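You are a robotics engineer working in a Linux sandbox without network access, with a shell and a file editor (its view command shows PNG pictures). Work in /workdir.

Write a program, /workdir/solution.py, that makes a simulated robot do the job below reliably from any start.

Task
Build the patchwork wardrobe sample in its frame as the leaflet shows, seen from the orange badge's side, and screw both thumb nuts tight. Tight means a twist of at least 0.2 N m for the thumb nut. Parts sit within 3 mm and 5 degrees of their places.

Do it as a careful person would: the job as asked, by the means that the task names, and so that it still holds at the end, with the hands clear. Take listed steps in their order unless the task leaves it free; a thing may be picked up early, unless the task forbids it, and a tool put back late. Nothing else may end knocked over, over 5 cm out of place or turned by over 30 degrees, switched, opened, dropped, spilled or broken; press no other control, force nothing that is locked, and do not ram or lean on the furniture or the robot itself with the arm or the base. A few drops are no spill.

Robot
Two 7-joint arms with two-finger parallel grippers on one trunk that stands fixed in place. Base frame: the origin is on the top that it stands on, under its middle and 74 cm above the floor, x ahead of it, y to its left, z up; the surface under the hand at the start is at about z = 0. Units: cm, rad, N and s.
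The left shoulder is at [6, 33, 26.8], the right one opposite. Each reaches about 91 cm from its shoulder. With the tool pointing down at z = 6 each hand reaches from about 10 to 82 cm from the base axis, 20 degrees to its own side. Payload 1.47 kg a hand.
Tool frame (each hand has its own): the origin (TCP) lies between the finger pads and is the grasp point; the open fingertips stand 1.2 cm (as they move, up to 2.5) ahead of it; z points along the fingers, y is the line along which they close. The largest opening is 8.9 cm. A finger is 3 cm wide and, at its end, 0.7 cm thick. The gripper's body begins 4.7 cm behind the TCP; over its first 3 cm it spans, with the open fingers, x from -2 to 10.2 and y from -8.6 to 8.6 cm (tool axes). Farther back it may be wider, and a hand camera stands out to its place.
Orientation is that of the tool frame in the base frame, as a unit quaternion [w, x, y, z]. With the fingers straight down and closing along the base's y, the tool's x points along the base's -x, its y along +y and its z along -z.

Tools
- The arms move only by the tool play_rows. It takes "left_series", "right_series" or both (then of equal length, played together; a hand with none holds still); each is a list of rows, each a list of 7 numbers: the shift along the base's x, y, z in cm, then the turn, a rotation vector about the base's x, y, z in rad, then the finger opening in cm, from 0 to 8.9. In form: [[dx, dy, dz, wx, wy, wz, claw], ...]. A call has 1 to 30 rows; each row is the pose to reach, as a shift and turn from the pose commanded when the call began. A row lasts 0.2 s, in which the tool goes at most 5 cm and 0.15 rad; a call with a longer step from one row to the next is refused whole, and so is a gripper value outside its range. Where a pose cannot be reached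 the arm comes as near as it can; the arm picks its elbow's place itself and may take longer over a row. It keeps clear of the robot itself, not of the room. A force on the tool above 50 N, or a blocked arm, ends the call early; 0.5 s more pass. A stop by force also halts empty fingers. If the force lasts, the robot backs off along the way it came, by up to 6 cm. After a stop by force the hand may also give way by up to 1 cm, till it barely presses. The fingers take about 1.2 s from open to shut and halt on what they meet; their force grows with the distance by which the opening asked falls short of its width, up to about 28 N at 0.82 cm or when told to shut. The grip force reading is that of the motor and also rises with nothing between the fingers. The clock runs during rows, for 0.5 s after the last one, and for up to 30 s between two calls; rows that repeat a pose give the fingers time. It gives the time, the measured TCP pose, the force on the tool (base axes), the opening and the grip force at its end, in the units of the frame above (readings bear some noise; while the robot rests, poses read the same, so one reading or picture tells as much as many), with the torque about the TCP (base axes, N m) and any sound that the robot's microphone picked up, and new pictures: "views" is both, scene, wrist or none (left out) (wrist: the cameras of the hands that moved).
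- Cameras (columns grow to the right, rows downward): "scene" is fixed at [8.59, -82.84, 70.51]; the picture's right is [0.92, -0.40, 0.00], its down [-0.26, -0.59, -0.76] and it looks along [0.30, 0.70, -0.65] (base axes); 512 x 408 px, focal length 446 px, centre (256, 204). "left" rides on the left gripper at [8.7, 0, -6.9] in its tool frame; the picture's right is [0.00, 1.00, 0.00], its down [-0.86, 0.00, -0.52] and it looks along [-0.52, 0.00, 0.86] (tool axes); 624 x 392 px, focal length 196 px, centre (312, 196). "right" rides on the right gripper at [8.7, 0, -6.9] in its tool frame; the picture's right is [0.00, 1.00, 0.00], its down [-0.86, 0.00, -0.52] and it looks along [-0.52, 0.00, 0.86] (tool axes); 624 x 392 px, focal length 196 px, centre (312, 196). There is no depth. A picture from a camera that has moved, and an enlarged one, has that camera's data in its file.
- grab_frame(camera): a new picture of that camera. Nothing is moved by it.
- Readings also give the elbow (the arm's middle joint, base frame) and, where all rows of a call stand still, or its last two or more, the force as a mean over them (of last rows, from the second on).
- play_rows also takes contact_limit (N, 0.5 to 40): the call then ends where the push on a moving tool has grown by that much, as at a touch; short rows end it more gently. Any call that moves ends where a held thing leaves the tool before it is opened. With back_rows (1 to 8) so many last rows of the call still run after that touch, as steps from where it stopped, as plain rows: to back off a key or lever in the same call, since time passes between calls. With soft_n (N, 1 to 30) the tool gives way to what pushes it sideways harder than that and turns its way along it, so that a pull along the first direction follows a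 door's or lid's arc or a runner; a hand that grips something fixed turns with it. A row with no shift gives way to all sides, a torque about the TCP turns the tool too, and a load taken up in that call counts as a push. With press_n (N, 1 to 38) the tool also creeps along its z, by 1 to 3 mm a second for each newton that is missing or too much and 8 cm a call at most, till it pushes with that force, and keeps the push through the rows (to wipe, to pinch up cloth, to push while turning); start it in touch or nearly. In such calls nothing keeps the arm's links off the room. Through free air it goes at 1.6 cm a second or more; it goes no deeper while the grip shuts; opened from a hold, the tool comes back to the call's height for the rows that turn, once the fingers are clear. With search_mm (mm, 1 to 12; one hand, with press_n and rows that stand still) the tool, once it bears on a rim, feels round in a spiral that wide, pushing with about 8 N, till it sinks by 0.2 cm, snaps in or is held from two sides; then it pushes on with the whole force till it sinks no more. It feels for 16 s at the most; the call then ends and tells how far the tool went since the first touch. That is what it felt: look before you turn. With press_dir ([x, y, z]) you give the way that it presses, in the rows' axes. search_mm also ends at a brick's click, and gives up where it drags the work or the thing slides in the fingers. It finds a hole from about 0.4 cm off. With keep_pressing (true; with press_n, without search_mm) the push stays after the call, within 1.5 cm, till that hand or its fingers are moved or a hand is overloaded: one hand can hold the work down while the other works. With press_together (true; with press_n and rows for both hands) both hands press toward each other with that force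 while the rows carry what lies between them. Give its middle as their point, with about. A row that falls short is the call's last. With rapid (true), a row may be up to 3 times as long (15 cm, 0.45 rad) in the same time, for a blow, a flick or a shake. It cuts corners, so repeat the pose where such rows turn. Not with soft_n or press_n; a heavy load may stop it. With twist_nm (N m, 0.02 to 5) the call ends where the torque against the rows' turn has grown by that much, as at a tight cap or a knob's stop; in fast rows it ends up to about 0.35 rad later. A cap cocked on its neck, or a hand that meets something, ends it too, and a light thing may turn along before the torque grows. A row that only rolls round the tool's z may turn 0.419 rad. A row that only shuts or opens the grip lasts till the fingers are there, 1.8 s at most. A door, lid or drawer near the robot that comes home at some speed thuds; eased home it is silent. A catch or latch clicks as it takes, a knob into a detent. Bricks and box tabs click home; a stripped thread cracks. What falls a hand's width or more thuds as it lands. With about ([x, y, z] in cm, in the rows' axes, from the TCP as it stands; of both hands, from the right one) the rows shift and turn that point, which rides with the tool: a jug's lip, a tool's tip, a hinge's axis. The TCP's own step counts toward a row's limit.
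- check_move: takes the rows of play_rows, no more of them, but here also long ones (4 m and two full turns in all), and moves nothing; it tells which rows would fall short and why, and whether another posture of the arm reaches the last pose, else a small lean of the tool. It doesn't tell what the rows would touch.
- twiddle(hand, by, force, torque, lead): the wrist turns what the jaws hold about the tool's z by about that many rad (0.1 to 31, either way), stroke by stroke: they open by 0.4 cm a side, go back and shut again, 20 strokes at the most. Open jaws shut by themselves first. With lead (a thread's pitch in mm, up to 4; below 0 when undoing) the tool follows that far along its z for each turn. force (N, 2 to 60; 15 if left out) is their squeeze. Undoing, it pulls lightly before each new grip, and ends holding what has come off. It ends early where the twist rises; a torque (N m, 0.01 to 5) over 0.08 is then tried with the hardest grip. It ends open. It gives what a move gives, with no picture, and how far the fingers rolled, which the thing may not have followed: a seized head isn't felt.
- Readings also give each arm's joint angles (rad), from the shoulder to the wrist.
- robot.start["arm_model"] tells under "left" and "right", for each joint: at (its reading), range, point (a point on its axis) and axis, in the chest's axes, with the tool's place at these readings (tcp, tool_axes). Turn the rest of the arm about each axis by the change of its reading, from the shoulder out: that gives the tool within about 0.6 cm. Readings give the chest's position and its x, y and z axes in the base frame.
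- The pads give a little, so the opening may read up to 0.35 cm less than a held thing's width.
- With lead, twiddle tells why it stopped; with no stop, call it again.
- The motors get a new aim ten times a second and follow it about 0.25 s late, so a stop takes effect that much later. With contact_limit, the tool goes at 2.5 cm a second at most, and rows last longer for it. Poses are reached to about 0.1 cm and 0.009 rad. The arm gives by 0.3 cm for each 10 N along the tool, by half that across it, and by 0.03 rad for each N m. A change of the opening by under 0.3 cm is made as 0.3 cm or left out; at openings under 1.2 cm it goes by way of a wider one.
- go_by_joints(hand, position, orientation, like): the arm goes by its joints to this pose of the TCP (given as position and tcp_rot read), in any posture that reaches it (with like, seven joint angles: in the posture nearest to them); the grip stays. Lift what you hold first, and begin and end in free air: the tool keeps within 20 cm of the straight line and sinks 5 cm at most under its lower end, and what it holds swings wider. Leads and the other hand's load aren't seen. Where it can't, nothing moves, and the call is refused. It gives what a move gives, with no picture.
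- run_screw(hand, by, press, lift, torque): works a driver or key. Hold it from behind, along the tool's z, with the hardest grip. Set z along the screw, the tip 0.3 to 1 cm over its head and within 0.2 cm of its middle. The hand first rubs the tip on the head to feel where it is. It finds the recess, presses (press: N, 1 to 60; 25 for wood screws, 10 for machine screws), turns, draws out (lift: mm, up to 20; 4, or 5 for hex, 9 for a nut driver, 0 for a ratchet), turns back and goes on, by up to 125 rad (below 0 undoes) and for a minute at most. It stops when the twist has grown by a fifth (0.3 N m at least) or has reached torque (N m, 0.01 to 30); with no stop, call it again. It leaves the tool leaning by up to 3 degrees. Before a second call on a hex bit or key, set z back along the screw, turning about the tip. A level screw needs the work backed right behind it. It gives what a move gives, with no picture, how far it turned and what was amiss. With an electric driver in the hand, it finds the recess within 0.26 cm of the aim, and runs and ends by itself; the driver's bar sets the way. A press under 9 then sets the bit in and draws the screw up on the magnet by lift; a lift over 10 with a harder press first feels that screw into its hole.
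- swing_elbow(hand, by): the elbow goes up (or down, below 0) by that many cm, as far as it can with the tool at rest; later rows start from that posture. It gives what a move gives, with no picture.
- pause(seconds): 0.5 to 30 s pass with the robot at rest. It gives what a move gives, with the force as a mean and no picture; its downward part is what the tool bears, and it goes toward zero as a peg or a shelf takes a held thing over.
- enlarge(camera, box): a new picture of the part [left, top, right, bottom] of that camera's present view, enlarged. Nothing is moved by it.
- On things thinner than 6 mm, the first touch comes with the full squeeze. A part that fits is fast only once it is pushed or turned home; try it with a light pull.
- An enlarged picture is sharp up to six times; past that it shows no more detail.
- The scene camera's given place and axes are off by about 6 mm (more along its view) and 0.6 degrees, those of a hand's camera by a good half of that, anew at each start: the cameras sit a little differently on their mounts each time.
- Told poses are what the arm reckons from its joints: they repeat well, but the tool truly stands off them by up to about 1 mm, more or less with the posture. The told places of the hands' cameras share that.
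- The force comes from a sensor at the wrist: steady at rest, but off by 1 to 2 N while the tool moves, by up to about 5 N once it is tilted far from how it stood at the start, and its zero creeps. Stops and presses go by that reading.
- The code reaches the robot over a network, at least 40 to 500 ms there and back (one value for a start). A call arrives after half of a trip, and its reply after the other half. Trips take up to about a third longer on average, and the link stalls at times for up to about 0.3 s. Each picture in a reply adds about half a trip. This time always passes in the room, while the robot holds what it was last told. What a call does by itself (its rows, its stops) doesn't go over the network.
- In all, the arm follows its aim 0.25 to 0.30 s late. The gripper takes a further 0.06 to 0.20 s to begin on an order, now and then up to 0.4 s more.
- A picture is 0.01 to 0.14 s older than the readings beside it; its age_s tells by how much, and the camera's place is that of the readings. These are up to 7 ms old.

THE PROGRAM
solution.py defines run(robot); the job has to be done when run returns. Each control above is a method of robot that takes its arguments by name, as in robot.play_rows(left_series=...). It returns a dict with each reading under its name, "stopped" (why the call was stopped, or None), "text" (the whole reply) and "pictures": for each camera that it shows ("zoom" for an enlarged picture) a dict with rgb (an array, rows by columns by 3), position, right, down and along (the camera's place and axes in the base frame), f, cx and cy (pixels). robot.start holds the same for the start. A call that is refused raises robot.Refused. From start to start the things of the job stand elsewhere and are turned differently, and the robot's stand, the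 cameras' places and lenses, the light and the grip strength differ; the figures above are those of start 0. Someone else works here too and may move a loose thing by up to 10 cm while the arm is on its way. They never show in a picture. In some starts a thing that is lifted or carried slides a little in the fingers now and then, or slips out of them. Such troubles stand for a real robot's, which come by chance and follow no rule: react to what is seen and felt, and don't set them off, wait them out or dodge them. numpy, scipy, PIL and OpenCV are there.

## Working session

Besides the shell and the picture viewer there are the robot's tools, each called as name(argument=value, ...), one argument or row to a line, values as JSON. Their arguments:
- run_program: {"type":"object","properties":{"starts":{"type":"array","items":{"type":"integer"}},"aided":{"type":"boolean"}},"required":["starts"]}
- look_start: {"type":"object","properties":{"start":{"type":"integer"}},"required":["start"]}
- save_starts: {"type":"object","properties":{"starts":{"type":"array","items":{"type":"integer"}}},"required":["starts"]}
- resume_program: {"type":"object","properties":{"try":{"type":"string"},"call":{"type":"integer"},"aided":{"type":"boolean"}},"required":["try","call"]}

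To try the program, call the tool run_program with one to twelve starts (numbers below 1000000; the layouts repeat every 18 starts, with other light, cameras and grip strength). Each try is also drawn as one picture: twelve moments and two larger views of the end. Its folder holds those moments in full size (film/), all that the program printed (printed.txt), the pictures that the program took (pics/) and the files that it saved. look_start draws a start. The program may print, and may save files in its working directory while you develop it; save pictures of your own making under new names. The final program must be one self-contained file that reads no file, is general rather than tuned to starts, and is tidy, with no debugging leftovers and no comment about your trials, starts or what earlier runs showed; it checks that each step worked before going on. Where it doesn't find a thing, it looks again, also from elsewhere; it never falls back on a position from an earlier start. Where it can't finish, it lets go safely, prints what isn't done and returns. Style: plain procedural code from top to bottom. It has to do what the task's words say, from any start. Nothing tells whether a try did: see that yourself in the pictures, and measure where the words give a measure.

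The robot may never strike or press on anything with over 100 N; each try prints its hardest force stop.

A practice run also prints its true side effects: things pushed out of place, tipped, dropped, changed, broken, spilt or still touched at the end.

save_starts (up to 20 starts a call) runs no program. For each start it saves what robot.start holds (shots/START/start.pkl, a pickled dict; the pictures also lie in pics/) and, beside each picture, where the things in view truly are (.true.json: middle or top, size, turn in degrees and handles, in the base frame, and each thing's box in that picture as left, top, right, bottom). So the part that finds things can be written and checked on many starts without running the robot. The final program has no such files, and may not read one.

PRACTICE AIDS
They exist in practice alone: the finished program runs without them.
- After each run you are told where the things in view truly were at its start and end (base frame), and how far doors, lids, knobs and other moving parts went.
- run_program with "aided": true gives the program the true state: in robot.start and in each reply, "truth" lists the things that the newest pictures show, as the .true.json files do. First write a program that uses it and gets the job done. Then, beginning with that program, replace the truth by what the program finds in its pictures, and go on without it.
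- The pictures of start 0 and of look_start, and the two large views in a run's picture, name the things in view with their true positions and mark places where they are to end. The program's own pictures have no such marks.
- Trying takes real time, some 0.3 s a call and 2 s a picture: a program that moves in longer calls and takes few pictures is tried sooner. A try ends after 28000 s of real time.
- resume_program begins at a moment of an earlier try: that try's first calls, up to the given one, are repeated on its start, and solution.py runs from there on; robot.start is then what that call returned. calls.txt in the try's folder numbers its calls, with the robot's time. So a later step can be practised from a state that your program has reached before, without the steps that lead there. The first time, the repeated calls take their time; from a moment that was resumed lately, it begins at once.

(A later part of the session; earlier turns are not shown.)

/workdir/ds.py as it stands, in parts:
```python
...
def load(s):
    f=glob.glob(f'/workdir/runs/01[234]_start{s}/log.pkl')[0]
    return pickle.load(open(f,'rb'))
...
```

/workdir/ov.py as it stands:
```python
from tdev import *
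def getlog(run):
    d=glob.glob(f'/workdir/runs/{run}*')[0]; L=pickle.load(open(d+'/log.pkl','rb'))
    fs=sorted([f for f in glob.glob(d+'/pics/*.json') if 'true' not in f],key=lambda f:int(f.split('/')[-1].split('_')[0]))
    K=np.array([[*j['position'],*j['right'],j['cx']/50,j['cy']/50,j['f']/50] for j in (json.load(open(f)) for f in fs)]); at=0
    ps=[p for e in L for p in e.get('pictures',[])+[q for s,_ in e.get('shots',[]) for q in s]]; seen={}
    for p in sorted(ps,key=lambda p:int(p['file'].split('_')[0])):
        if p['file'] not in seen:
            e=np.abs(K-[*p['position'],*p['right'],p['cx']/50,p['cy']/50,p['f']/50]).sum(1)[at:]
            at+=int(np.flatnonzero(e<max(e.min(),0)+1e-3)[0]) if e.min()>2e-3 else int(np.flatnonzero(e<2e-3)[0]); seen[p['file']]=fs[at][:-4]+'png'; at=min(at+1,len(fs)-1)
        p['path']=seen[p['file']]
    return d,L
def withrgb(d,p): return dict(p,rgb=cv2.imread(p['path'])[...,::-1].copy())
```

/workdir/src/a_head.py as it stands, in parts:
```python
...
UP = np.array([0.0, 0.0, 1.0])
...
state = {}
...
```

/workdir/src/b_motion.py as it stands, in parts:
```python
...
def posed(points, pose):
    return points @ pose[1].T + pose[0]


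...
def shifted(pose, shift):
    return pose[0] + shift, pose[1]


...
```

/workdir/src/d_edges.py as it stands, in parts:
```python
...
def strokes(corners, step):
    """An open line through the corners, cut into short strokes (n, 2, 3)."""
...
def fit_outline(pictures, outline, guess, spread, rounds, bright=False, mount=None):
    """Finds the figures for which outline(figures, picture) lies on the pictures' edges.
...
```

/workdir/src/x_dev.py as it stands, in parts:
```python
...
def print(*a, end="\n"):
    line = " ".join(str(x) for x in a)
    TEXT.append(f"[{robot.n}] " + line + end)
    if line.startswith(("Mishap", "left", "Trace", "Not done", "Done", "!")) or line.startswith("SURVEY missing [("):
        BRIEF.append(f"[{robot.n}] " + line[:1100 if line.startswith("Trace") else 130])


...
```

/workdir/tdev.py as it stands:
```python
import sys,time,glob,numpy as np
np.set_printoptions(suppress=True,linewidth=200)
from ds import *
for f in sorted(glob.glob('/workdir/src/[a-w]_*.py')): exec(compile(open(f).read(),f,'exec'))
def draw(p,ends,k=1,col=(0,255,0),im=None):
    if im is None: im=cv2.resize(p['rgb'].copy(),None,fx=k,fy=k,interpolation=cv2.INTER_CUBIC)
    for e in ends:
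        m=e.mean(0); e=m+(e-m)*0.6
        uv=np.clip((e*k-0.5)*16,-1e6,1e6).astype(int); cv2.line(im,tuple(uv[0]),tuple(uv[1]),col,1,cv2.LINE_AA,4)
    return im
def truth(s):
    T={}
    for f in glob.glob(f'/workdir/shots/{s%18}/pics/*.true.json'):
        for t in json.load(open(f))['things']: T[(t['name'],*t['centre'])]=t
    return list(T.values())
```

run_program(
  starts=[57,60,61],
)

```text
start 57: the program ran to its end; ended at 1180 s after 620 calls; force stops 0; side effects: pd trim5 is still touched; picture: runs/022_start57/film.png
truly, at the start (base frame, cm): grooved stile middle [41.4, 34.9, 10.6], turned -104.0 degrees; grooved stile middle [38.8, -53.3, 10.6], turned -57.0 degrees; tall panel middle [43.9, 23.1, 4.0], turned -90.0 degrees; trim strip middle [14.1, 10.3, 0.6], turned -74.0 degrees; medium panel middle [21.8, -34.1, 2.8], turned -95.0 degrees; trim strip middle [23.7, -6.8, 0.6], turned -46.0 degrees; low panel middle [17.5, -44.5, 1.4], turned -6.0 degrees; medium panel middle [39.1, 23.1, 2.8], turned -90.0 degrees; trim strip middle [11.4, -15.6, 0.6], turned -21.0 degrees; tall panel middle [31.4, -35.0, 4.0], turned -95.0 degrees; trim strip middle [16.9, -2.4, 0.6], turned -90.0 degrees; low panel middle [27.3, 38.3, 1.4], turned 71.0 degrees; medium panel middle [34.3, 23.1, 2.8], turned -90.0 degrees; trim strip middle [20.5, 11.1, 0.6], turned 87.0 degrees; low panel middle [24.7, 23.0, 2.0], turned -90.0 degrees; trim strip middle [52.4, -3.7, 0.6], turned -26.0 degrees
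truly, at the end (base frame, cm): grooved stile middle [40.5, 0.0, 11.6], turned -90.0 degrees; grooved stile middle [40.5, -12.0, 11.6], turned -90.0 degrees; tall panel middle [40.5, 6.0, 7.4], turned 90.0 degrees; trim strip middle [40.5, 6.0, 11.4], turned -90.0 degrees; medium panel middle [21.8, -34.1, 2.8], turned -95.0 degrees; trim strip middle [40.6, -18.0, 9.0], turned 90.0 degrees; low panel middle [17.5, -44.5, 1.4], turned -6.0 degrees; medium panel middle [40.5, -6.0, 6.2], turned -90.0 degrees; trim strip middle [11.4, -15.6, 0.6], turned -21.0 degrees; tall panel middle [31.4, -35.0, 4.0], turned -95.0 degrees; trim strip middle [23.0, -0.8, 0.6], turned -90.0 degrees; low panel middle [27.3, 38.3, 1.4], turned 71.0 degrees; medium panel middle [40.5, -18.0, 6.2], turned -90.0 degrees; trim strip middle [40.6, -5.9, 9.0], turned -90.0 degrees; low panel middle [24.7, 23.0, 2.0], turned -90.0 degrees; trim strip middle [4.8, -73.7, 35.8], turned -91.0 degrees
[316] Mishap: the strip is not in its seat
[383] ! SEARCH strip [ 12.  -13.3   6.7] [-0.91  0.41 -0.02] 0.31
[395] ! SEARCH strip [34.6 22.5  0.3] [0.01 0.27 0.96] 0.6
[431] Mishap: the strip is not in its seat
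[497] ! SEARCH strip [ 11.8 -15.1   2.4] [ 0.04 -0.94 -0.34] 0.84
[514] Mishap: the strip stuck on its way down
[547] Mishap: the strip stuck on its way down
[582] Mishap: the strip stuck on its way down
[616] Mishap: the strip stuck on its way down
[620] left 14 [('strip', 'brass', 1), ('strip', 'brass', -1)]

start 60: the program ran to its end; ended at 967 s after 532 calls; force stops 0; side effects: pd trim5 is still touched; picture: runs/022_start60/film.png
truly, at the start (base frame, cm): grooved stile middle [35.0, 37.1, 10.6], turned -73.0 degrees; grooved stile middle [39.7, -48.5, 10.6], turned -65.0 degrees; tall panel middle [47.9, 25.3, 4.0], turned -76.0 degrees; trim strip middle [12.4, 23.0, 0.6], turned -125.0 degrees; medium panel middle [26.0, -34.9, 2.8], turned -87.0 degrees; trim strip middle [19.3, -14.5, 0.6], turned -159.0 degrees; low panel middle [32.3, -58.9, 1.4], turned -45.0 degrees; medium panel middle [43.2, 24.2, 2.8], turned -76.0 degrees; trim strip middle [10.3, -21.1, 0.6], turned 106.0 degrees; tall panel middle [35.6, -34.4, 4.0], turned -87.0 degrees; trim strip middle [58.3, 1.1, 0.6], turned 46.0 degrees; low panel middle [33.9, 21.9, 2.0], turned -76.0 degrees; medium panel middle [38.5, 23.0, 2.8], turned -76.0 degrees; trim strip middle [12.3, -3.9, 0.6], turned -21.0 degrees; low panel middle [29.2, 20.7, 2.0], turned -76.0 degrees; trim strip middle [52.5, -11.2, 0.6], turned -80.0 degrees
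truly, at the end (base frame, cm): grooved stile middle [40.5, 0.0, 11.6], turned -90.0 degrees; grooved stile middle [40.5, -11.9, 11.6], turned -90.0 degrees; tall panel middle [40.5, 6.0, 7.4], turned -90.0 degrees; trim strip middle [12.4, 23.0, 0.6], turned -125.0 degrees; medium panel middle [26.0, -34.9, 2.8], turned -87.0 degrees; trim strip middle [40.6, -6.0, 9.0], turned -90.0 degrees; low panel middle [32.3, -58.9, 1.4], turned -45.0 degrees; medium panel middle [40.6, -6.0, 6.2], turned -90.0 degrees; trim strip middle [10.3, -21.1, 0.6], turned 106.0 degrees; tall panel middle [35.6, -34.4, 4.0], turned -87.0 degrees; trim strip middle [40.6, -17.9, 9.0], turned -90.0 degrees; low panel middle [33.9, 21.9, 2.0], turned -76.0 degrees; medium panel middle [40.5, -17.9, 6.2], turned -90.0 degrees; trim strip middle [40.5, 5.9, 11.4], turned -90.0 degrees; low panel middle [29.2, 20.7, 2.0], turned -76.0 degrees; trim strip middle [4.8, -73.8, 35.8], turned 89.0 degrees
[264] Mishap: the strip is not in its seat
[330] ! SEARCH strip [ 11.  -20.9   2.7] [0.04 0.94 0.35] 0.82
[352] Mishap: the strip stuck on its way down
[384] Mishap: the strip stuck on its way down
[446] Mishap: the strip stuck on its way down
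[486] Mishap: the strip stuck on its way down
[528] Mishap: the strip stuck on its way down
[532] left 13 [('strip', 'brass', 1), ('medium', 'brown', 1)]

start 61: the program ran to its end; ended at 1145 s after 662 calls; force stops 0; side effects: pd trim5 is still touched; picture: runs/022_start61/film.png
truly, at the start (base frame, cm): grooved stile middle [51.9, 34.3, 10.6], turned -82.0 degrees; grooved stile middle [38.8, -55.1, 10.6], turned -72.0 degrees; tall panel middle [52.6, 22.5, 4.0], turned -74.0 degrees; trim strip middle [17.2, 16.8, 0.6], turned -69.0 degrees; medium panel middle [28.5, -40.7, 2.8], turned -92.0 degrees; trim strip middle [22.7, 1.8, 0.6], turned -113.0 degrees; low panel middle [17.1, -28.0, 1.4], turned -83.0 degrees; medium panel middle [48.0, 21.2, 2.8], turned -74.0 degrees; trim strip middle [23.1, -24.1, 0.6], turned -92.0 degrees; tall panel middle [38.1, -41.1, 4.0], turned -92.0 degrees; trim strip middle [54.9, -10.6, 0.6], turned -3.0 degrees; low panel middle [18.6, 37.8, 1.4], turned 177.0 degrees; medium panel middle [43.4, 19.8, 2.8], turned -74.0 degrees; low panel middle [34.2, 17.2, 2.0], turned -74.0 degrees; trim strip middle [10.4, 6.1, 0.6], turned 96.0 degrees; tall panel middle [33.3, -40.9, 4.0], turned -92.0 degrees
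truly, at the end (base frame, cm): grooved stile middle [40.5, -5.0, 11.6], turned -90.0 degrees; grooved stile middle [40.5, -17.0, 11.6], turned -90.0 degrees; tall panel middle [40.5, 0.9, 7.4], turned -90.0 degrees; trim strip middle [40.5, 0.9, 11.4], turned -90.0 degrees; medium panel middle [28.5, -40.7, 2.8], turned -92.0 degrees; trim strip middle [40.6, -11.0, 9.0], turned 90.0 degrees; low panel middle [17.1, -28.0, 1.4], turned -83.0 degrees; medium panel middle [40.5, -11.0, 6.2], turned -90.0 degrees; trim strip middle [40.6, -22.9, 9.0], turned -90.0 degrees; tall panel middle [38.1, -41.1, 4.0], turned -92.0 degrees; trim strip middle [17.2, 12.1, 0.6], turned 90.0 degrees; low panel middle [18.6, 37.8, 1.4], turned 177.0 degrees; medium panel middle [40.5, -22.9, 6.2], turned -90.0 degrees; low panel middle [34.1, 17.2, 2.0], turned -74.0 degrees; trim strip middle [4.7, -73.8, 35.8], turned 88.0 degrees; tall panel middle [33.3, -40.9, 4.0], turned -92.0 degrees
[260] Mishap: the strip is not in its seat
[332] ! SEARCH strip [10.3  6.   0.6] [0.   0.04 1.  ] 0.76
[345] Mishap: the left hand did not get to [ 30. -10.  28.]: stopped in row 1 (left hand): the held thing left the tool; the commanded p
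[415] ! SEARCH strip [ 18.4 -10.3   0.5] [-0.01  0.17  0.99] 0.77
[436] Mishap: the strip is not seen clearly in the hand
[466] Mishap: the strip is not where it was seen
[537] ! SEARCH strip [17.1 12.   0.5] [-0.   -0.94 -0.35] 0.69
[629] Mishap: the strip stuck on its way down
[658] Mishap: the strip stuck on its way down
[662] left 13 [('strip', 'brass', 1), ('medium', 'brown', 1)]
```

```bash
cd /workdir; cat runs/022_start60/dev.txt | cut -c1-170 | head -90
```

```text
[77] CAL left [-0.043  0.149  0.008 -0.001 -0.001  0.003 40.578 -5.861  0.003] 0.96
[95] CAL right [ 0.082 -0.071 -0.242  0.003  0.004  0.001 40.31  -5.902  0.002] 0.96
[95] SURVEY missing [] [('strip', 0.39), ('nut', 0.38), ('low', 0.36)]
[97] PLAN ('stile', 'metal', -1) right [ 39.8 -48.4  19.4] 0.7 set_in 130.0
[99] PART stile [-0.15  0.03  0.01  0.03] [0.97 0.38] stand
[101]   down -0.0 [-0.01 -0.03] [-0.1, -0.1, 0.0] None
[109] HELD stile [-0.071 -0.08  -0.017 -0.005  0.004  0.001] 0.94 0.94
[110] FRAME [0.01 0.03] 0.88
[114]   feel 0 -0.0 [-0.6, -0.1, 0.2] True
[117] FRAME [-0.    0.06] 1.0
[118] RELAX right [-0.333, -0.223, 0.749, 1.655, 0.15, 1.646, -0.134] [119] [0.574, -0.154, -0.019, 1.658, -0.009, 1.635, 0.009] None
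[122] PLAN ('stile', 'metal', 1) left [35.  37.1 19.4] 0.7 set_in 184.2
[124] PART stile [-0.02  0.08  0.01 -0.03] [1.   0.41] stand
[126]   down 0.04 [ 0.02 -0.05] [0.3, 0.2, 0.1] None
[134] HELD stile [-0.135 -0.068  0.036  0.001  0.001 -0.001] 0.92 0.92
[135] FRAME [ 0.   -0.03] 0.7
[139]   feel 0 0.02 [-0.2, 0.3, 0.4] True
[142] FRAME [-0.    0.01] 1.0
[144] PLAN ('tall', 'dark', 1) left [48.  25.3  7.4] 0.8 set_in 219.8
[146] PART tall [-0.06  0.07  0.03 -0.01] [0.79 0.95] rack
[148]   down -0.02 [0.05 0.01] [0.3, 0.2, 0.1] None
[154] HELD tall [-0.018 -0.019  0.016 -0.009 -0.011  0.001] 0.91 0.91
[155] FRAME [0.03 0.04] 1.0
[158]   level [0.3, 0.1, -0.7] None
[160]   down -0.01 [ 0.06 -0.03] [-0.3, -1.3, 4.2] None
[164] SEATED 0.11 1.0
[167] PLAN ('medium', 'red', 0) left [43.2 24.3  5. ] 1.1 set_in 264.3
[169] PART medium [ 0.   -0.11  0.05 -0.  ] [0.74 0.84] rack
[171]   down -0.09 [-0.03  0.01] [0.5, 0.5, 0.2] None
[177] HELD medium [-0.04  -0.033 -0.023 -0.004 -0.011  0.002] 0.89 0.99
[178] FRAME [0.05 0.05] 1.0
[181]   level [0.2, 0.1, 0.0] None
[183]   down -0.04 [-0.04 -0.01] [-0.2, 0.2, -0.1] None
[187] SEATED 0.14 1.0
[192] PLAN ('medium', 'white', -1) left [38.5 23.1  5. ] 1.4 set_in 317.2
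[194] PART medium [ 0.12 -0.01 -0.01 -0.  ] [0.58 0.91] rack
[196]   down 0.02 [ 0.01 -0.01] [0.3, 0.1, 0.1] None
[202] HELD medium [ 0.056  0.066  0.05   0.01  -0.012  0.001] 0.96 0.96
[203] FRAME [ 0.06 -0.02] 0.94
[206]   level [-0.2, 0.0, -0.2] None
[208]   down 0.04 [0.01 0.01] [0.0, 0.3, -0.4] None
[212] SEATED -0.27 1.0
[213] RELAX left [-0.527, 0.559, 2.056, 1.616, -0.501, 1.782, 0.44] [214] [0.88, -0.152, 0.15, 1.651, 0.017, 1.639, -0.017] None
[217] PLAN ('strip', 'brass', 0) left [ 19.2 -14.4   1.2] 0.8 set_in 372.3
[219] PART strip [ 0.22 -0.04  0.01  0.01] [0.93] table
[221]   down 0.03 [-0.    0.02] [0.1, -0.1, 0.2] None
[227] HELD strip [-0.027  0.06   0.065  0.     0.001 -0.002] 1.0 1.0
[228] FRAME [ 0.08 -0.  ] 0.97
[231]   level [0.0, -0.2, 0.0] None
[232]   down -0.05 [ 0.03 -0.03] [-0.2, 1.4, 3.6] None
[236] SEATED -0.06 0.86
[238] PLAN ('strip', 'brass', 1) left [12.2 -3.9  1.2] 0.9 set_in 415.9
[240] PART strip [ 0.17  0.05 -0.05  0.01] [1.] table
[242]   down -0.05 [ 0.   -0.01] [0.1, -0.1, 0.0] None
[248] HELD strip [-0.12  -0.013  0.023 -0.001 -0.007  0.002] 0.99 0.99
[249] FRAME [0.02 0.03] 1.0
[252]   level [0.1, 0.0, -0.2] None
[253]   down -0.04 [ 0.02 -0.05] [-0.8, 0.9, 3.4] None
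[257] SEATED 0.12 0.59
[261]   down -0.04 [ 0.05 -0.02] [0.1, 0.7, 2.6] None
[264] SEATED 0.13 0.59
[264] Mishap: the strip is not in its seat
[330] ! SEARCH strip [ 11.  -20.9   2.7] [0.04 0.94 0.35] 0.82
[336] PLAN ('strip', 'brass', 1) right [58.2  1.3  1.2] 1.1 set_in 574.6
[339] PART strip [-0.17 -0.2  -0.04 -0.01] [1.] table
[341]   down -0.03 [-0.01  0.02] [-0.7, -0.2, -0.5] None
[347] HELD strip [-0.021  0.04  -0.008 -0.    -0.005 -0.001] 0.97 0.97
[348] FRAME [0.12 0.07] 0.88
[351]   level [-0.7, 0.1, -0.8] None
[352]   down 1.17 [0.03 0.06] [-0.9, 0.1, 0.5] stopped in row 18 (right hand): the force on the tool changed by as mu
[352] Mishap: the strip stuck on its way down
[358] HELD strip [ 0.043 -0.121  0.015 -0.     0.001 -0.   ] 1.0 1.0
[360]   down -0.08 [0.05 0.03] [-0.9, -0.2, 0.3] stopped in row 16 (right hand): the force on the tool changed by as mu
[368] PLAN ('strip', 'brass', 1) right [23.  -0.9  1.2] 1.2 set_in 647.2
[371] PART strip [-0.    0.13 -0.05 -0.  ] [0.93] table
[373]   down 0.03 [0.03 0.04] [-0.7, 0.1, -0.3] None
[379] HELD strip [-0.025  0.019  0.069 -0.    -0.002  0.   ] 0.98 0.98
[380] FRAME [0.11 0.05] 0.94
[383]   level [-0.7, -0.2, -0.8] None
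[384]   down 1.19 [0.05 0.03] [-1.1, -0.1, 0.4] stopped in row 18 (right hand): the force on the tool changed by as mu
[384] Mishap: the strip stuck on its way down
[390] HELD strip [ 0.029 -0.079  0.047  0.     0.005  0.001] 0.98 0.98
[392]   down -0.08 [0.01 0.04] [-1.0, 0.0, -0.4] stopped in row 16 (right hand): the force on the tool changed by as mu
[401] PLAN ('strip', 'brass', -1) left [23.  -0.9  1.2] 1.4 set_in 714.7
[404] PART strip [ 0.25  0.19 -0.    0.  ] [1.] table
[406]   down 0.04 [ 0.03 -0.06] [0.4, -0.2, -0.2] None
[412] HELD strip [ 0.005  0.072  0.097 -0.    -0.001 -0.004] 0.99 0.99
[413] FRAME [ 0.08 -0.04] 1.0
[416]   level [0.4, -0.1, -0.1] None
[417]   down -0.07 [ 0.03 -0.04] [0.4, -0.4, 2.5] None
```

```bash
cd /workdir; cat refit.py; grep -h SEATED runs/022*/dev.txt | tr '\n' ';'
```

```text
# refit.py RUNS tag [call ...] : replays logged measurements with the present code; with calls, draws them to /tmp/a.png
from ov import *
import tdev,copy
def replay(d,e):
    shots=list(e['shots']); fits=[]
    def zp(*a,**k):
        ps,st=shots.pop(0); state['reply']=st['reply']; return [withrgb(d,p) for p in ps]
    def fo(pictures,outline,*a,**k):
        r=fit_outline(pictures,outline,*a,**k); fits.append((r[1],[(p,project(p,outline(r[0],p))) for p in pictures])); return r
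    state.update(copy.deepcopy(e['state'])); tdev.zoom_pictures=zp; tdev.fit_outline=fo
    tdev.play=tdev.move=lambda *a,**k:None
    try: getattr(tdev,e['tag'])(*copy.deepcopy(e['args']))
    except Trouble as t: print('TROUBLE',t)
    return max(fits,key=lambda f:f[0]) if fits else (0,[])
if __name__=='__main__':
    ims=[]; calls=[int(c) for c in sys.argv[3:]]
    for d in sorted(glob.glob(f'/workdir/runs/{sys.argv[1]}*')):
        for e in getlog(d.split('/')[-1])[1]:
            if 'shots' in e and sys.argv[2] in e['tag']+'.' and (not calls or e['call'] in calls):
                print(d[-8:],e['call'],end=' '); share,views=replay(d,e)
                for p,px in views if calls else []:
                    im=draw(p,px); cv2.putText(im,f"{e['call']} {share:.2f}",(3,18),0,.6,(255,255,0),2); ims.append(im)
    if ims: mont(ims,min(3,len(ims)),'/tmp/a.png',.75 if len(ims)>2 else 1)
[181] SEATED -0.09 0.95;[204] SEATED 0.15 0.95;[249] SEATED -0.15 1.0;[285] SEATED 0.13 0.91;[309] SEATED 0.11 0.45;[316] SEATED 0.06 0.45;[424] SEATED 0.08 0.5;[431] SEATED 0.11 0.55;[164] SEATED 0.11 1.0;[187] SEATED 0.14 1.0;[212] SEATED -0.27 1.0;[236] SEATED -0.06 0.86;[257] SEATED 0.12 0.59;[264] SEATED 0.13 0.59;[421] SEATED 0.07 0.91;[182] SEATED 0.02 1.0;[205] SEATED 0.26 0.91;[229] SEATED -0.28 1.0;[253] SEATED 0.22 0.55;[260] SEATED 0.21 0.59;[574] SEATED 0.11 0.68;[604] SEATED 0.04 0.59;[611] SEATED -0.04 0.82;
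```

```bash
cd /workdir; python3 - <<'E'
from ov import *
for r in ('022_start57','022_start60','022_start61'):
    d,L=getlog(r); print(r,[e['call'] for e in L if e['tag']=='is_seated'])
E
python3 refit.py 022_start60 is_seated 161 209 233 254 261 418
```

```text
022_start57 [179, 202, 247, 283, 307, 314, 422, 429]
022_start60 [162, 185, 210, 234, 255, 262, 419]
022_start61 [180, 203, 227, 251, 258, 572, 602, 609]
```

```bash
cd /workdir; python3 refit.py 022_start60 is_seated 162 210 234 255 262 419
```

```text
_start60 162 SEATED 0.11 1.0
_start60 210 SEATED -0.27 1.0
_start60 234 SEATED -0.06 0.86
_start60 255 SEATED 0.12 0.59
_start60 262 SEATED 0.13 0.59
_start60 419 SEATED 0.07 0.91
```

View /tmp/a.png

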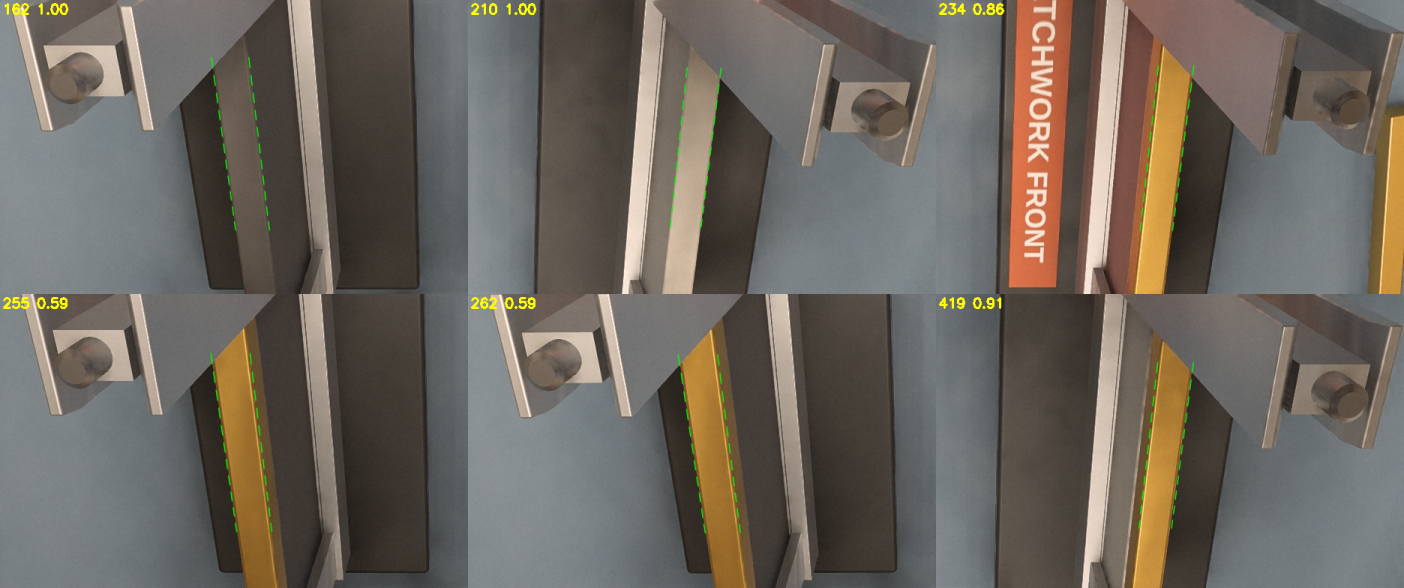

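```bash
cd /workdir; python3 - <<'E'
from ov import *
for r in ('022_start57','022_start60','022_start61'):
    d,L=getlog(r)
    for e in L:
        if e['tag']=='is_seated':
            state.update(e['state']); hand,kind,seat=e['args']; P=[withrgb(d,p) for p in e['shots'][0][0]]
            def outline(f,p):
                return posed(np.concatenate([strokes([[-1.2,y,0],[3,y,0]],0.5) for y in (-f[1]/2,f[1]/2)]),shifted(seat,f[0]*UP))
            f,s=fit_outline(P,outline,[0,0.9],[.3,.1],[(0.15,0.12),(0,0.1),(0,0.07)])
            print(r,e['call'],kind,f.round(2),round(s,2))
E
grep -n -B3 -A12 "held thing left\|not seen clearly\|not where" runs/022_start61/dev.txt | cut -c1-220 | head -70
```

```text
022_start57 179 medium [-0.09  0.99] 1.0
022_start57 202 tall [0.17 0.97] 1.0
022_start57 247 medium [-0.15  0.99] 1.0
022_start57 283 strip [0.11 0.85] 1.0
022_start57 307 strip [0.23 0.92] 1.0
022_start57 314 strip [0.16 0.92] 1.0
022_start57 422 strip [0.19 0.92] 1.0
022_start57 429 strip [0.22 0.92] 1.0
022_start60 162 tall [0.11 0.97] 1.0
022_start60 185 medium [0.14 0.98] 1.0
022_start60 210 medium [-0.28  0.99] 1.0
022_start60 234 strip [0.05 0.93] 1.0
022_start60 255 strip [0.22 0.92] 1.0
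022_start60 262 strip [0.23 0.92] 1.0
022_start60 419 strip [0.09 0.93] 1.0
022_start61 180 medium [0.03 0.98] 1.0
022_start61 203 tall [0.29 0.95] 1.0
022_start61 227 medium [-0.28  0.99] 1.0
022_start61 251 strip [0.34 0.91] 1.0
022_start61 258 strip [0.33 0.91] 1.0
022_start61 572 strip [0.1  0.85] 1.0
022_start61 602 strip [0.14 0.92] 1.0
022_start61 609 strip [0.04 0.93] 1.0
58-[337] PLAN ('strip', 'brass', 0) left [ 18.2 -10.5   1.2] 0.9 set_in 582.4
59-[340] PART strip [0.08 0.28 0.02 0.01] [0.72] table
60-[342]   down 0.01 [0.02 0.03] [0.8, 0.2, -0.1] None
61:[345] SHORT [18.68 -9.02 12.59] [0.344, 0.075, 0.939, 2.306, -0.082, 0.796, 2.621] ['stopped in row 1 (left hand): the held thing left the tool; the commanded pose is now the measured one']
62:[345] Mishap: the left hand did not get to [ 30. -10.  28.]: stopped in row 1 (left hand): the held thing left the tool; the commanded pose is now the measured one
63-[415] ! SEARCH strip [ 18.4 -10.3   0.5] [-0.01  0.17  0.99] 0.77
64-[421] PLAN ('strip', 'brass', 0) right [ 54.8 -10.5   1.2] 1.2 set_in 706.3
65-[424] PART strip [ 0.18 -0.07 -0.01 -0.  ] [0.98] table
66-[426]   down 0.02 [0.04 0.01] [0.1, -0.7, 0.4] None
67-[432] HELD strip [-0.02   0.063 -0.098  0.001 -0.028  0.006] 0.41 0.51
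68-[436] HELD strip [-0.128  0.018 -0.095 -0.    -0.027  0.007] 0.42 0.52
69:[436] Mishap: the strip is not seen clearly in the hand
70-[442] HELD strip [ 0.127 -0.012  0.008  0.    -0.001 -0.004] 0.47 0.57
71-[444]   down 0.01 [ 0.05 -0.01] [0.2, -1.0, 0.7] stopped in row 14 (right hand): the force on the tool changed by as mu
72-[463] PLAN ('strip', 'brass', 0) left [17.   6.   1.2] 1.5 set_in 767.6
73-[466] PART strip [ 0.1  -0.41 -0.01  0.01] [0.21] table
74:[466] Mishap: the strip is not where it was seen
75-[537] ! SEARCH strip [17.1 12.   0.5] [-0.   -0.94 -0.35] 0.69
76-[538] RELAX right [-0.41, 0.349, 2.138, 1.642, -0.293, 1.688, 0.258] [539] [1.094, -0.159, 0.323, 1.653, 0.049, 1.641, -0.045] None
77-[553] PLAN ('strip', 'brass', 0) right [22.8  1.8  1.2] 1.8 set_in 900.5
78-[556] PART strip [-0.12 -0.   -0.04 -0.  ] [1.] table
79-[558]   down 0.04 [0.02 0.04] [0.4, -0.4, 0.0] None
80-[565] HELD strip [ 0.194 -0.003  0.019  0.     0.008 -0.004] 0.93 0.93
81-[566] FRAME [0.01 0.03] 0.97
82-[569]   level [0.1, -0.8, -0.2] None
83-[570]   down 0.02 [0.03 0.02] [-0.9, -1.4, 4.7] None
84-[574] SEATED 0.11 0.68
85-[584] PLAN ('strip', 'brass', -1) left [ 23.2 -24.2   1.2] 3.4 set_in 958.3
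86-[587] PART strip [-0.2   0.27 -0.06 -0.02] [0.93] table
```

```bash
cd /workdir; sed -n 44,57p runs/022_start61/dev.txt | cut -c1-200; python3 - <<'E'
from ov import *
d,L=getlog('022_start61'); print([(e['tag'],e['call']) for e in L if 330<e['call']<540])
E
```

```text
[225]   down 0.01 [-0.03  0.01] [0.6, -0.2, -0.2] None
[229] SEATED -0.28 1.0
[233] PLAN ('strip', 'brass', 1) right [17.2 16.8  1.2] 0.8 set_in 405.5
[236] PART strip [-0.15  0.1  -0.02 -0.01] [0.98] table
[238]   down -0.03 [ 0.03 -0.03] [0.1, -0.4, 0.2] None
[244] HELD strip [-0.045  0.049 -0.014  0.001  0.001 -0.002] 0.98 0.98
[245] FRAME [-0.03  0.03] 1.0
[248]   level [0.2, -0.5, -0.2] None
[249]   down -0.02 [-0.02  0.02] [-1.1, -1.7, 4.3] None
[253] SEATED 0.22 0.55
[257]   down -0.05 [0.02 0.03] [-1.1, -1.8, 4.6] None
[260] SEATED 0.21 0.59
[260] Mishap: the strip is not in its seat
[332] ! SEARCH strip [10.3  6.   0.6] [0.   0.04 1.  ] 0.76
[('best_fit', 332), ('step', 332), ('measure_part', 339), ('step', 347), ('step', 349), ('newly_filled', 406), ('best_fit', 415), ('step', 415), ('measure_part', 423), ('measure_held', 429), ('measure_held', 432), ('step', 438), ('measure_held', 441), ('step', 446), ('measure_part', 465), ('step', 468), ('newly_filled', 525), ('best_fit', 537), ('step', 537)]
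```

```bash
cd /workdir; python3 refit.py 022_start61 measure_ 339 423 429 441 465
```

```text
_start61 339 PART strip [0.08 0.28 0.02 0.01] [0.72] table
_start61 423 PART strip [ 0.18 -0.07 -0.01 -0.  ] [0.98] table
_start61 429 HELD strip [-0.02   0.063 -0.098  0.001 -0.028  0.006] 0.41 0.51
_start61 441 HELD strip [ 0.127 -0.012  0.008  0.    -0.001 -0.004] 0.47 0.57
_start61 465 PART strip [ 0.1  -0.41 -0.01  0.01] [0.21] table
TROUBLE the strip is not where it was seen
```

View /tmp/a.png

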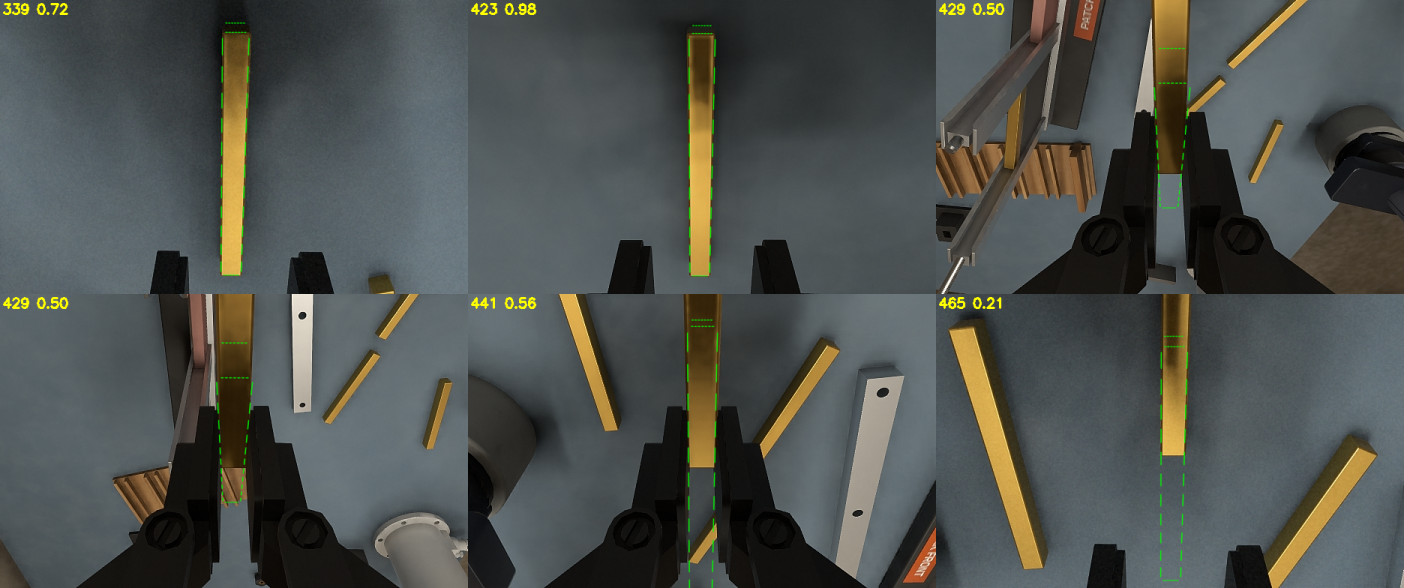

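```bash
cd /workdir; ls runs/022_start61 | head; sed -n 405,432p runs/022_start61/calls.txt | cut -c1-150; cat runs/022_start61/printed.txt | tail -5
```

```text
calls.txt
dev.txt
film
film.png
log.pkl
pics
printed.txt
solution.py
405 678.9 s enlarge
406 679.2 s enlarge
407 684.0 s check_move
408 684.2 s check_move
409 684.5 s check_move
410 691.2 s play_rows
411 692.1 s play_rows
412 692.3 s enlarge
413 692.6 s check_move
414 696.0 s play_rows
415 696.2 s enlarge
416 705.0 s play_rows
417 706.3 s play_rows
418 706.5 s check_move
419 706.7 s check_move
420 707.0 s check_move
421 707.2 s check_move
422 713.9 s play_rows
423 716.4 s play_rows
424 716.6 s enlarge
425 718.1 s play_rows
426 720.8 s play_rows
427 722.6 s play_rows
428 724.7 s play_rows
429 729.8 s play_rows
430 730.0 s enlarge
431 731.5 s play_rows
432 731.7 s enlarge
[466] Mishap: the strip is not where it was seen
[537] ! SEARCH strip [17.1 12.   0.5] [-0.   -0.94 -0.35] 0.69
[629] Mishap: the strip stuck on its way down
[658] Mishap: the strip stuck on its way down
[662] left 13 [('strip', 'brass', 1), ('medium', 'brown', 1)]
```

```bash
cd /workdir; python3 - <<'E'
import pickle,glob,collections,numpy as np
for d in sorted(glob.glob('runs/01[89]*')+glob.glob('runs/022*')):
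    try: L=pickle.load(open(d+'/log.pkl','rb'))
    except Exception as e: continue
    G=collections.defaultdict(list)
    for e in L:
        if e['tag']=='measure_held' and e['state'].get('held'):
            h=e['state']['held']; k=h.get('kind') or h['part']['kind']
            G['bar' if k in('low','medium','tall','strip') else k].append(e['state']['reply'][h['hand']+'_finger_gap'])
    print(d[5:],{k:(min(v),max(v)) for k,v in G.items()})
E
```

```text
018_start22 {'stile': (2.0, 2.0)}
018_start26 {'stile': (2.0, 2.0), 'bar': (1.0, 1.0), 'rail': (2.2, 2.2), 'nut': (2.48, 2.68)}
018_start30 {'stile': (2.0, 2.0), 'bar': (0.99, 0.99), 'rail': (2.2, 2.2), 'nut': (2.64, 2.68)}
018_start32 {'stile': (1.99, 1.99), 'bar': (1.01, 1.01), 'rail': (2.18, 2.18), 'nut': (2.61, 2.69)}
019_start36 {'stile': (2.01, 2.01)}
019_start37 {'stile': (2.0, 2.0), 'bar': (1.0, 1.0)}
019_start38 {'stile': (1.99, 1.99), 'bar': (1.01, 1.01), 'rail': (2.21, 2.21), 'nut': (2.52, 2.6)}
019_start41 {'stile': (2.01, 2.01), 'bar': (0.99, 0.99), 'rail': (2.21, 2.21), 'nut': (2.48, 2.69)}
022_start57 {'stile': (1.99, 1.99), 'bar': (1.01, 1.01)}
022_start60 {'stile': (1.99, 1.99), 'bar': (1.01, 1.01)}
022_start61 {'stile': (2.0, 2.0), 'bar': (0.99, 0.99)}
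```

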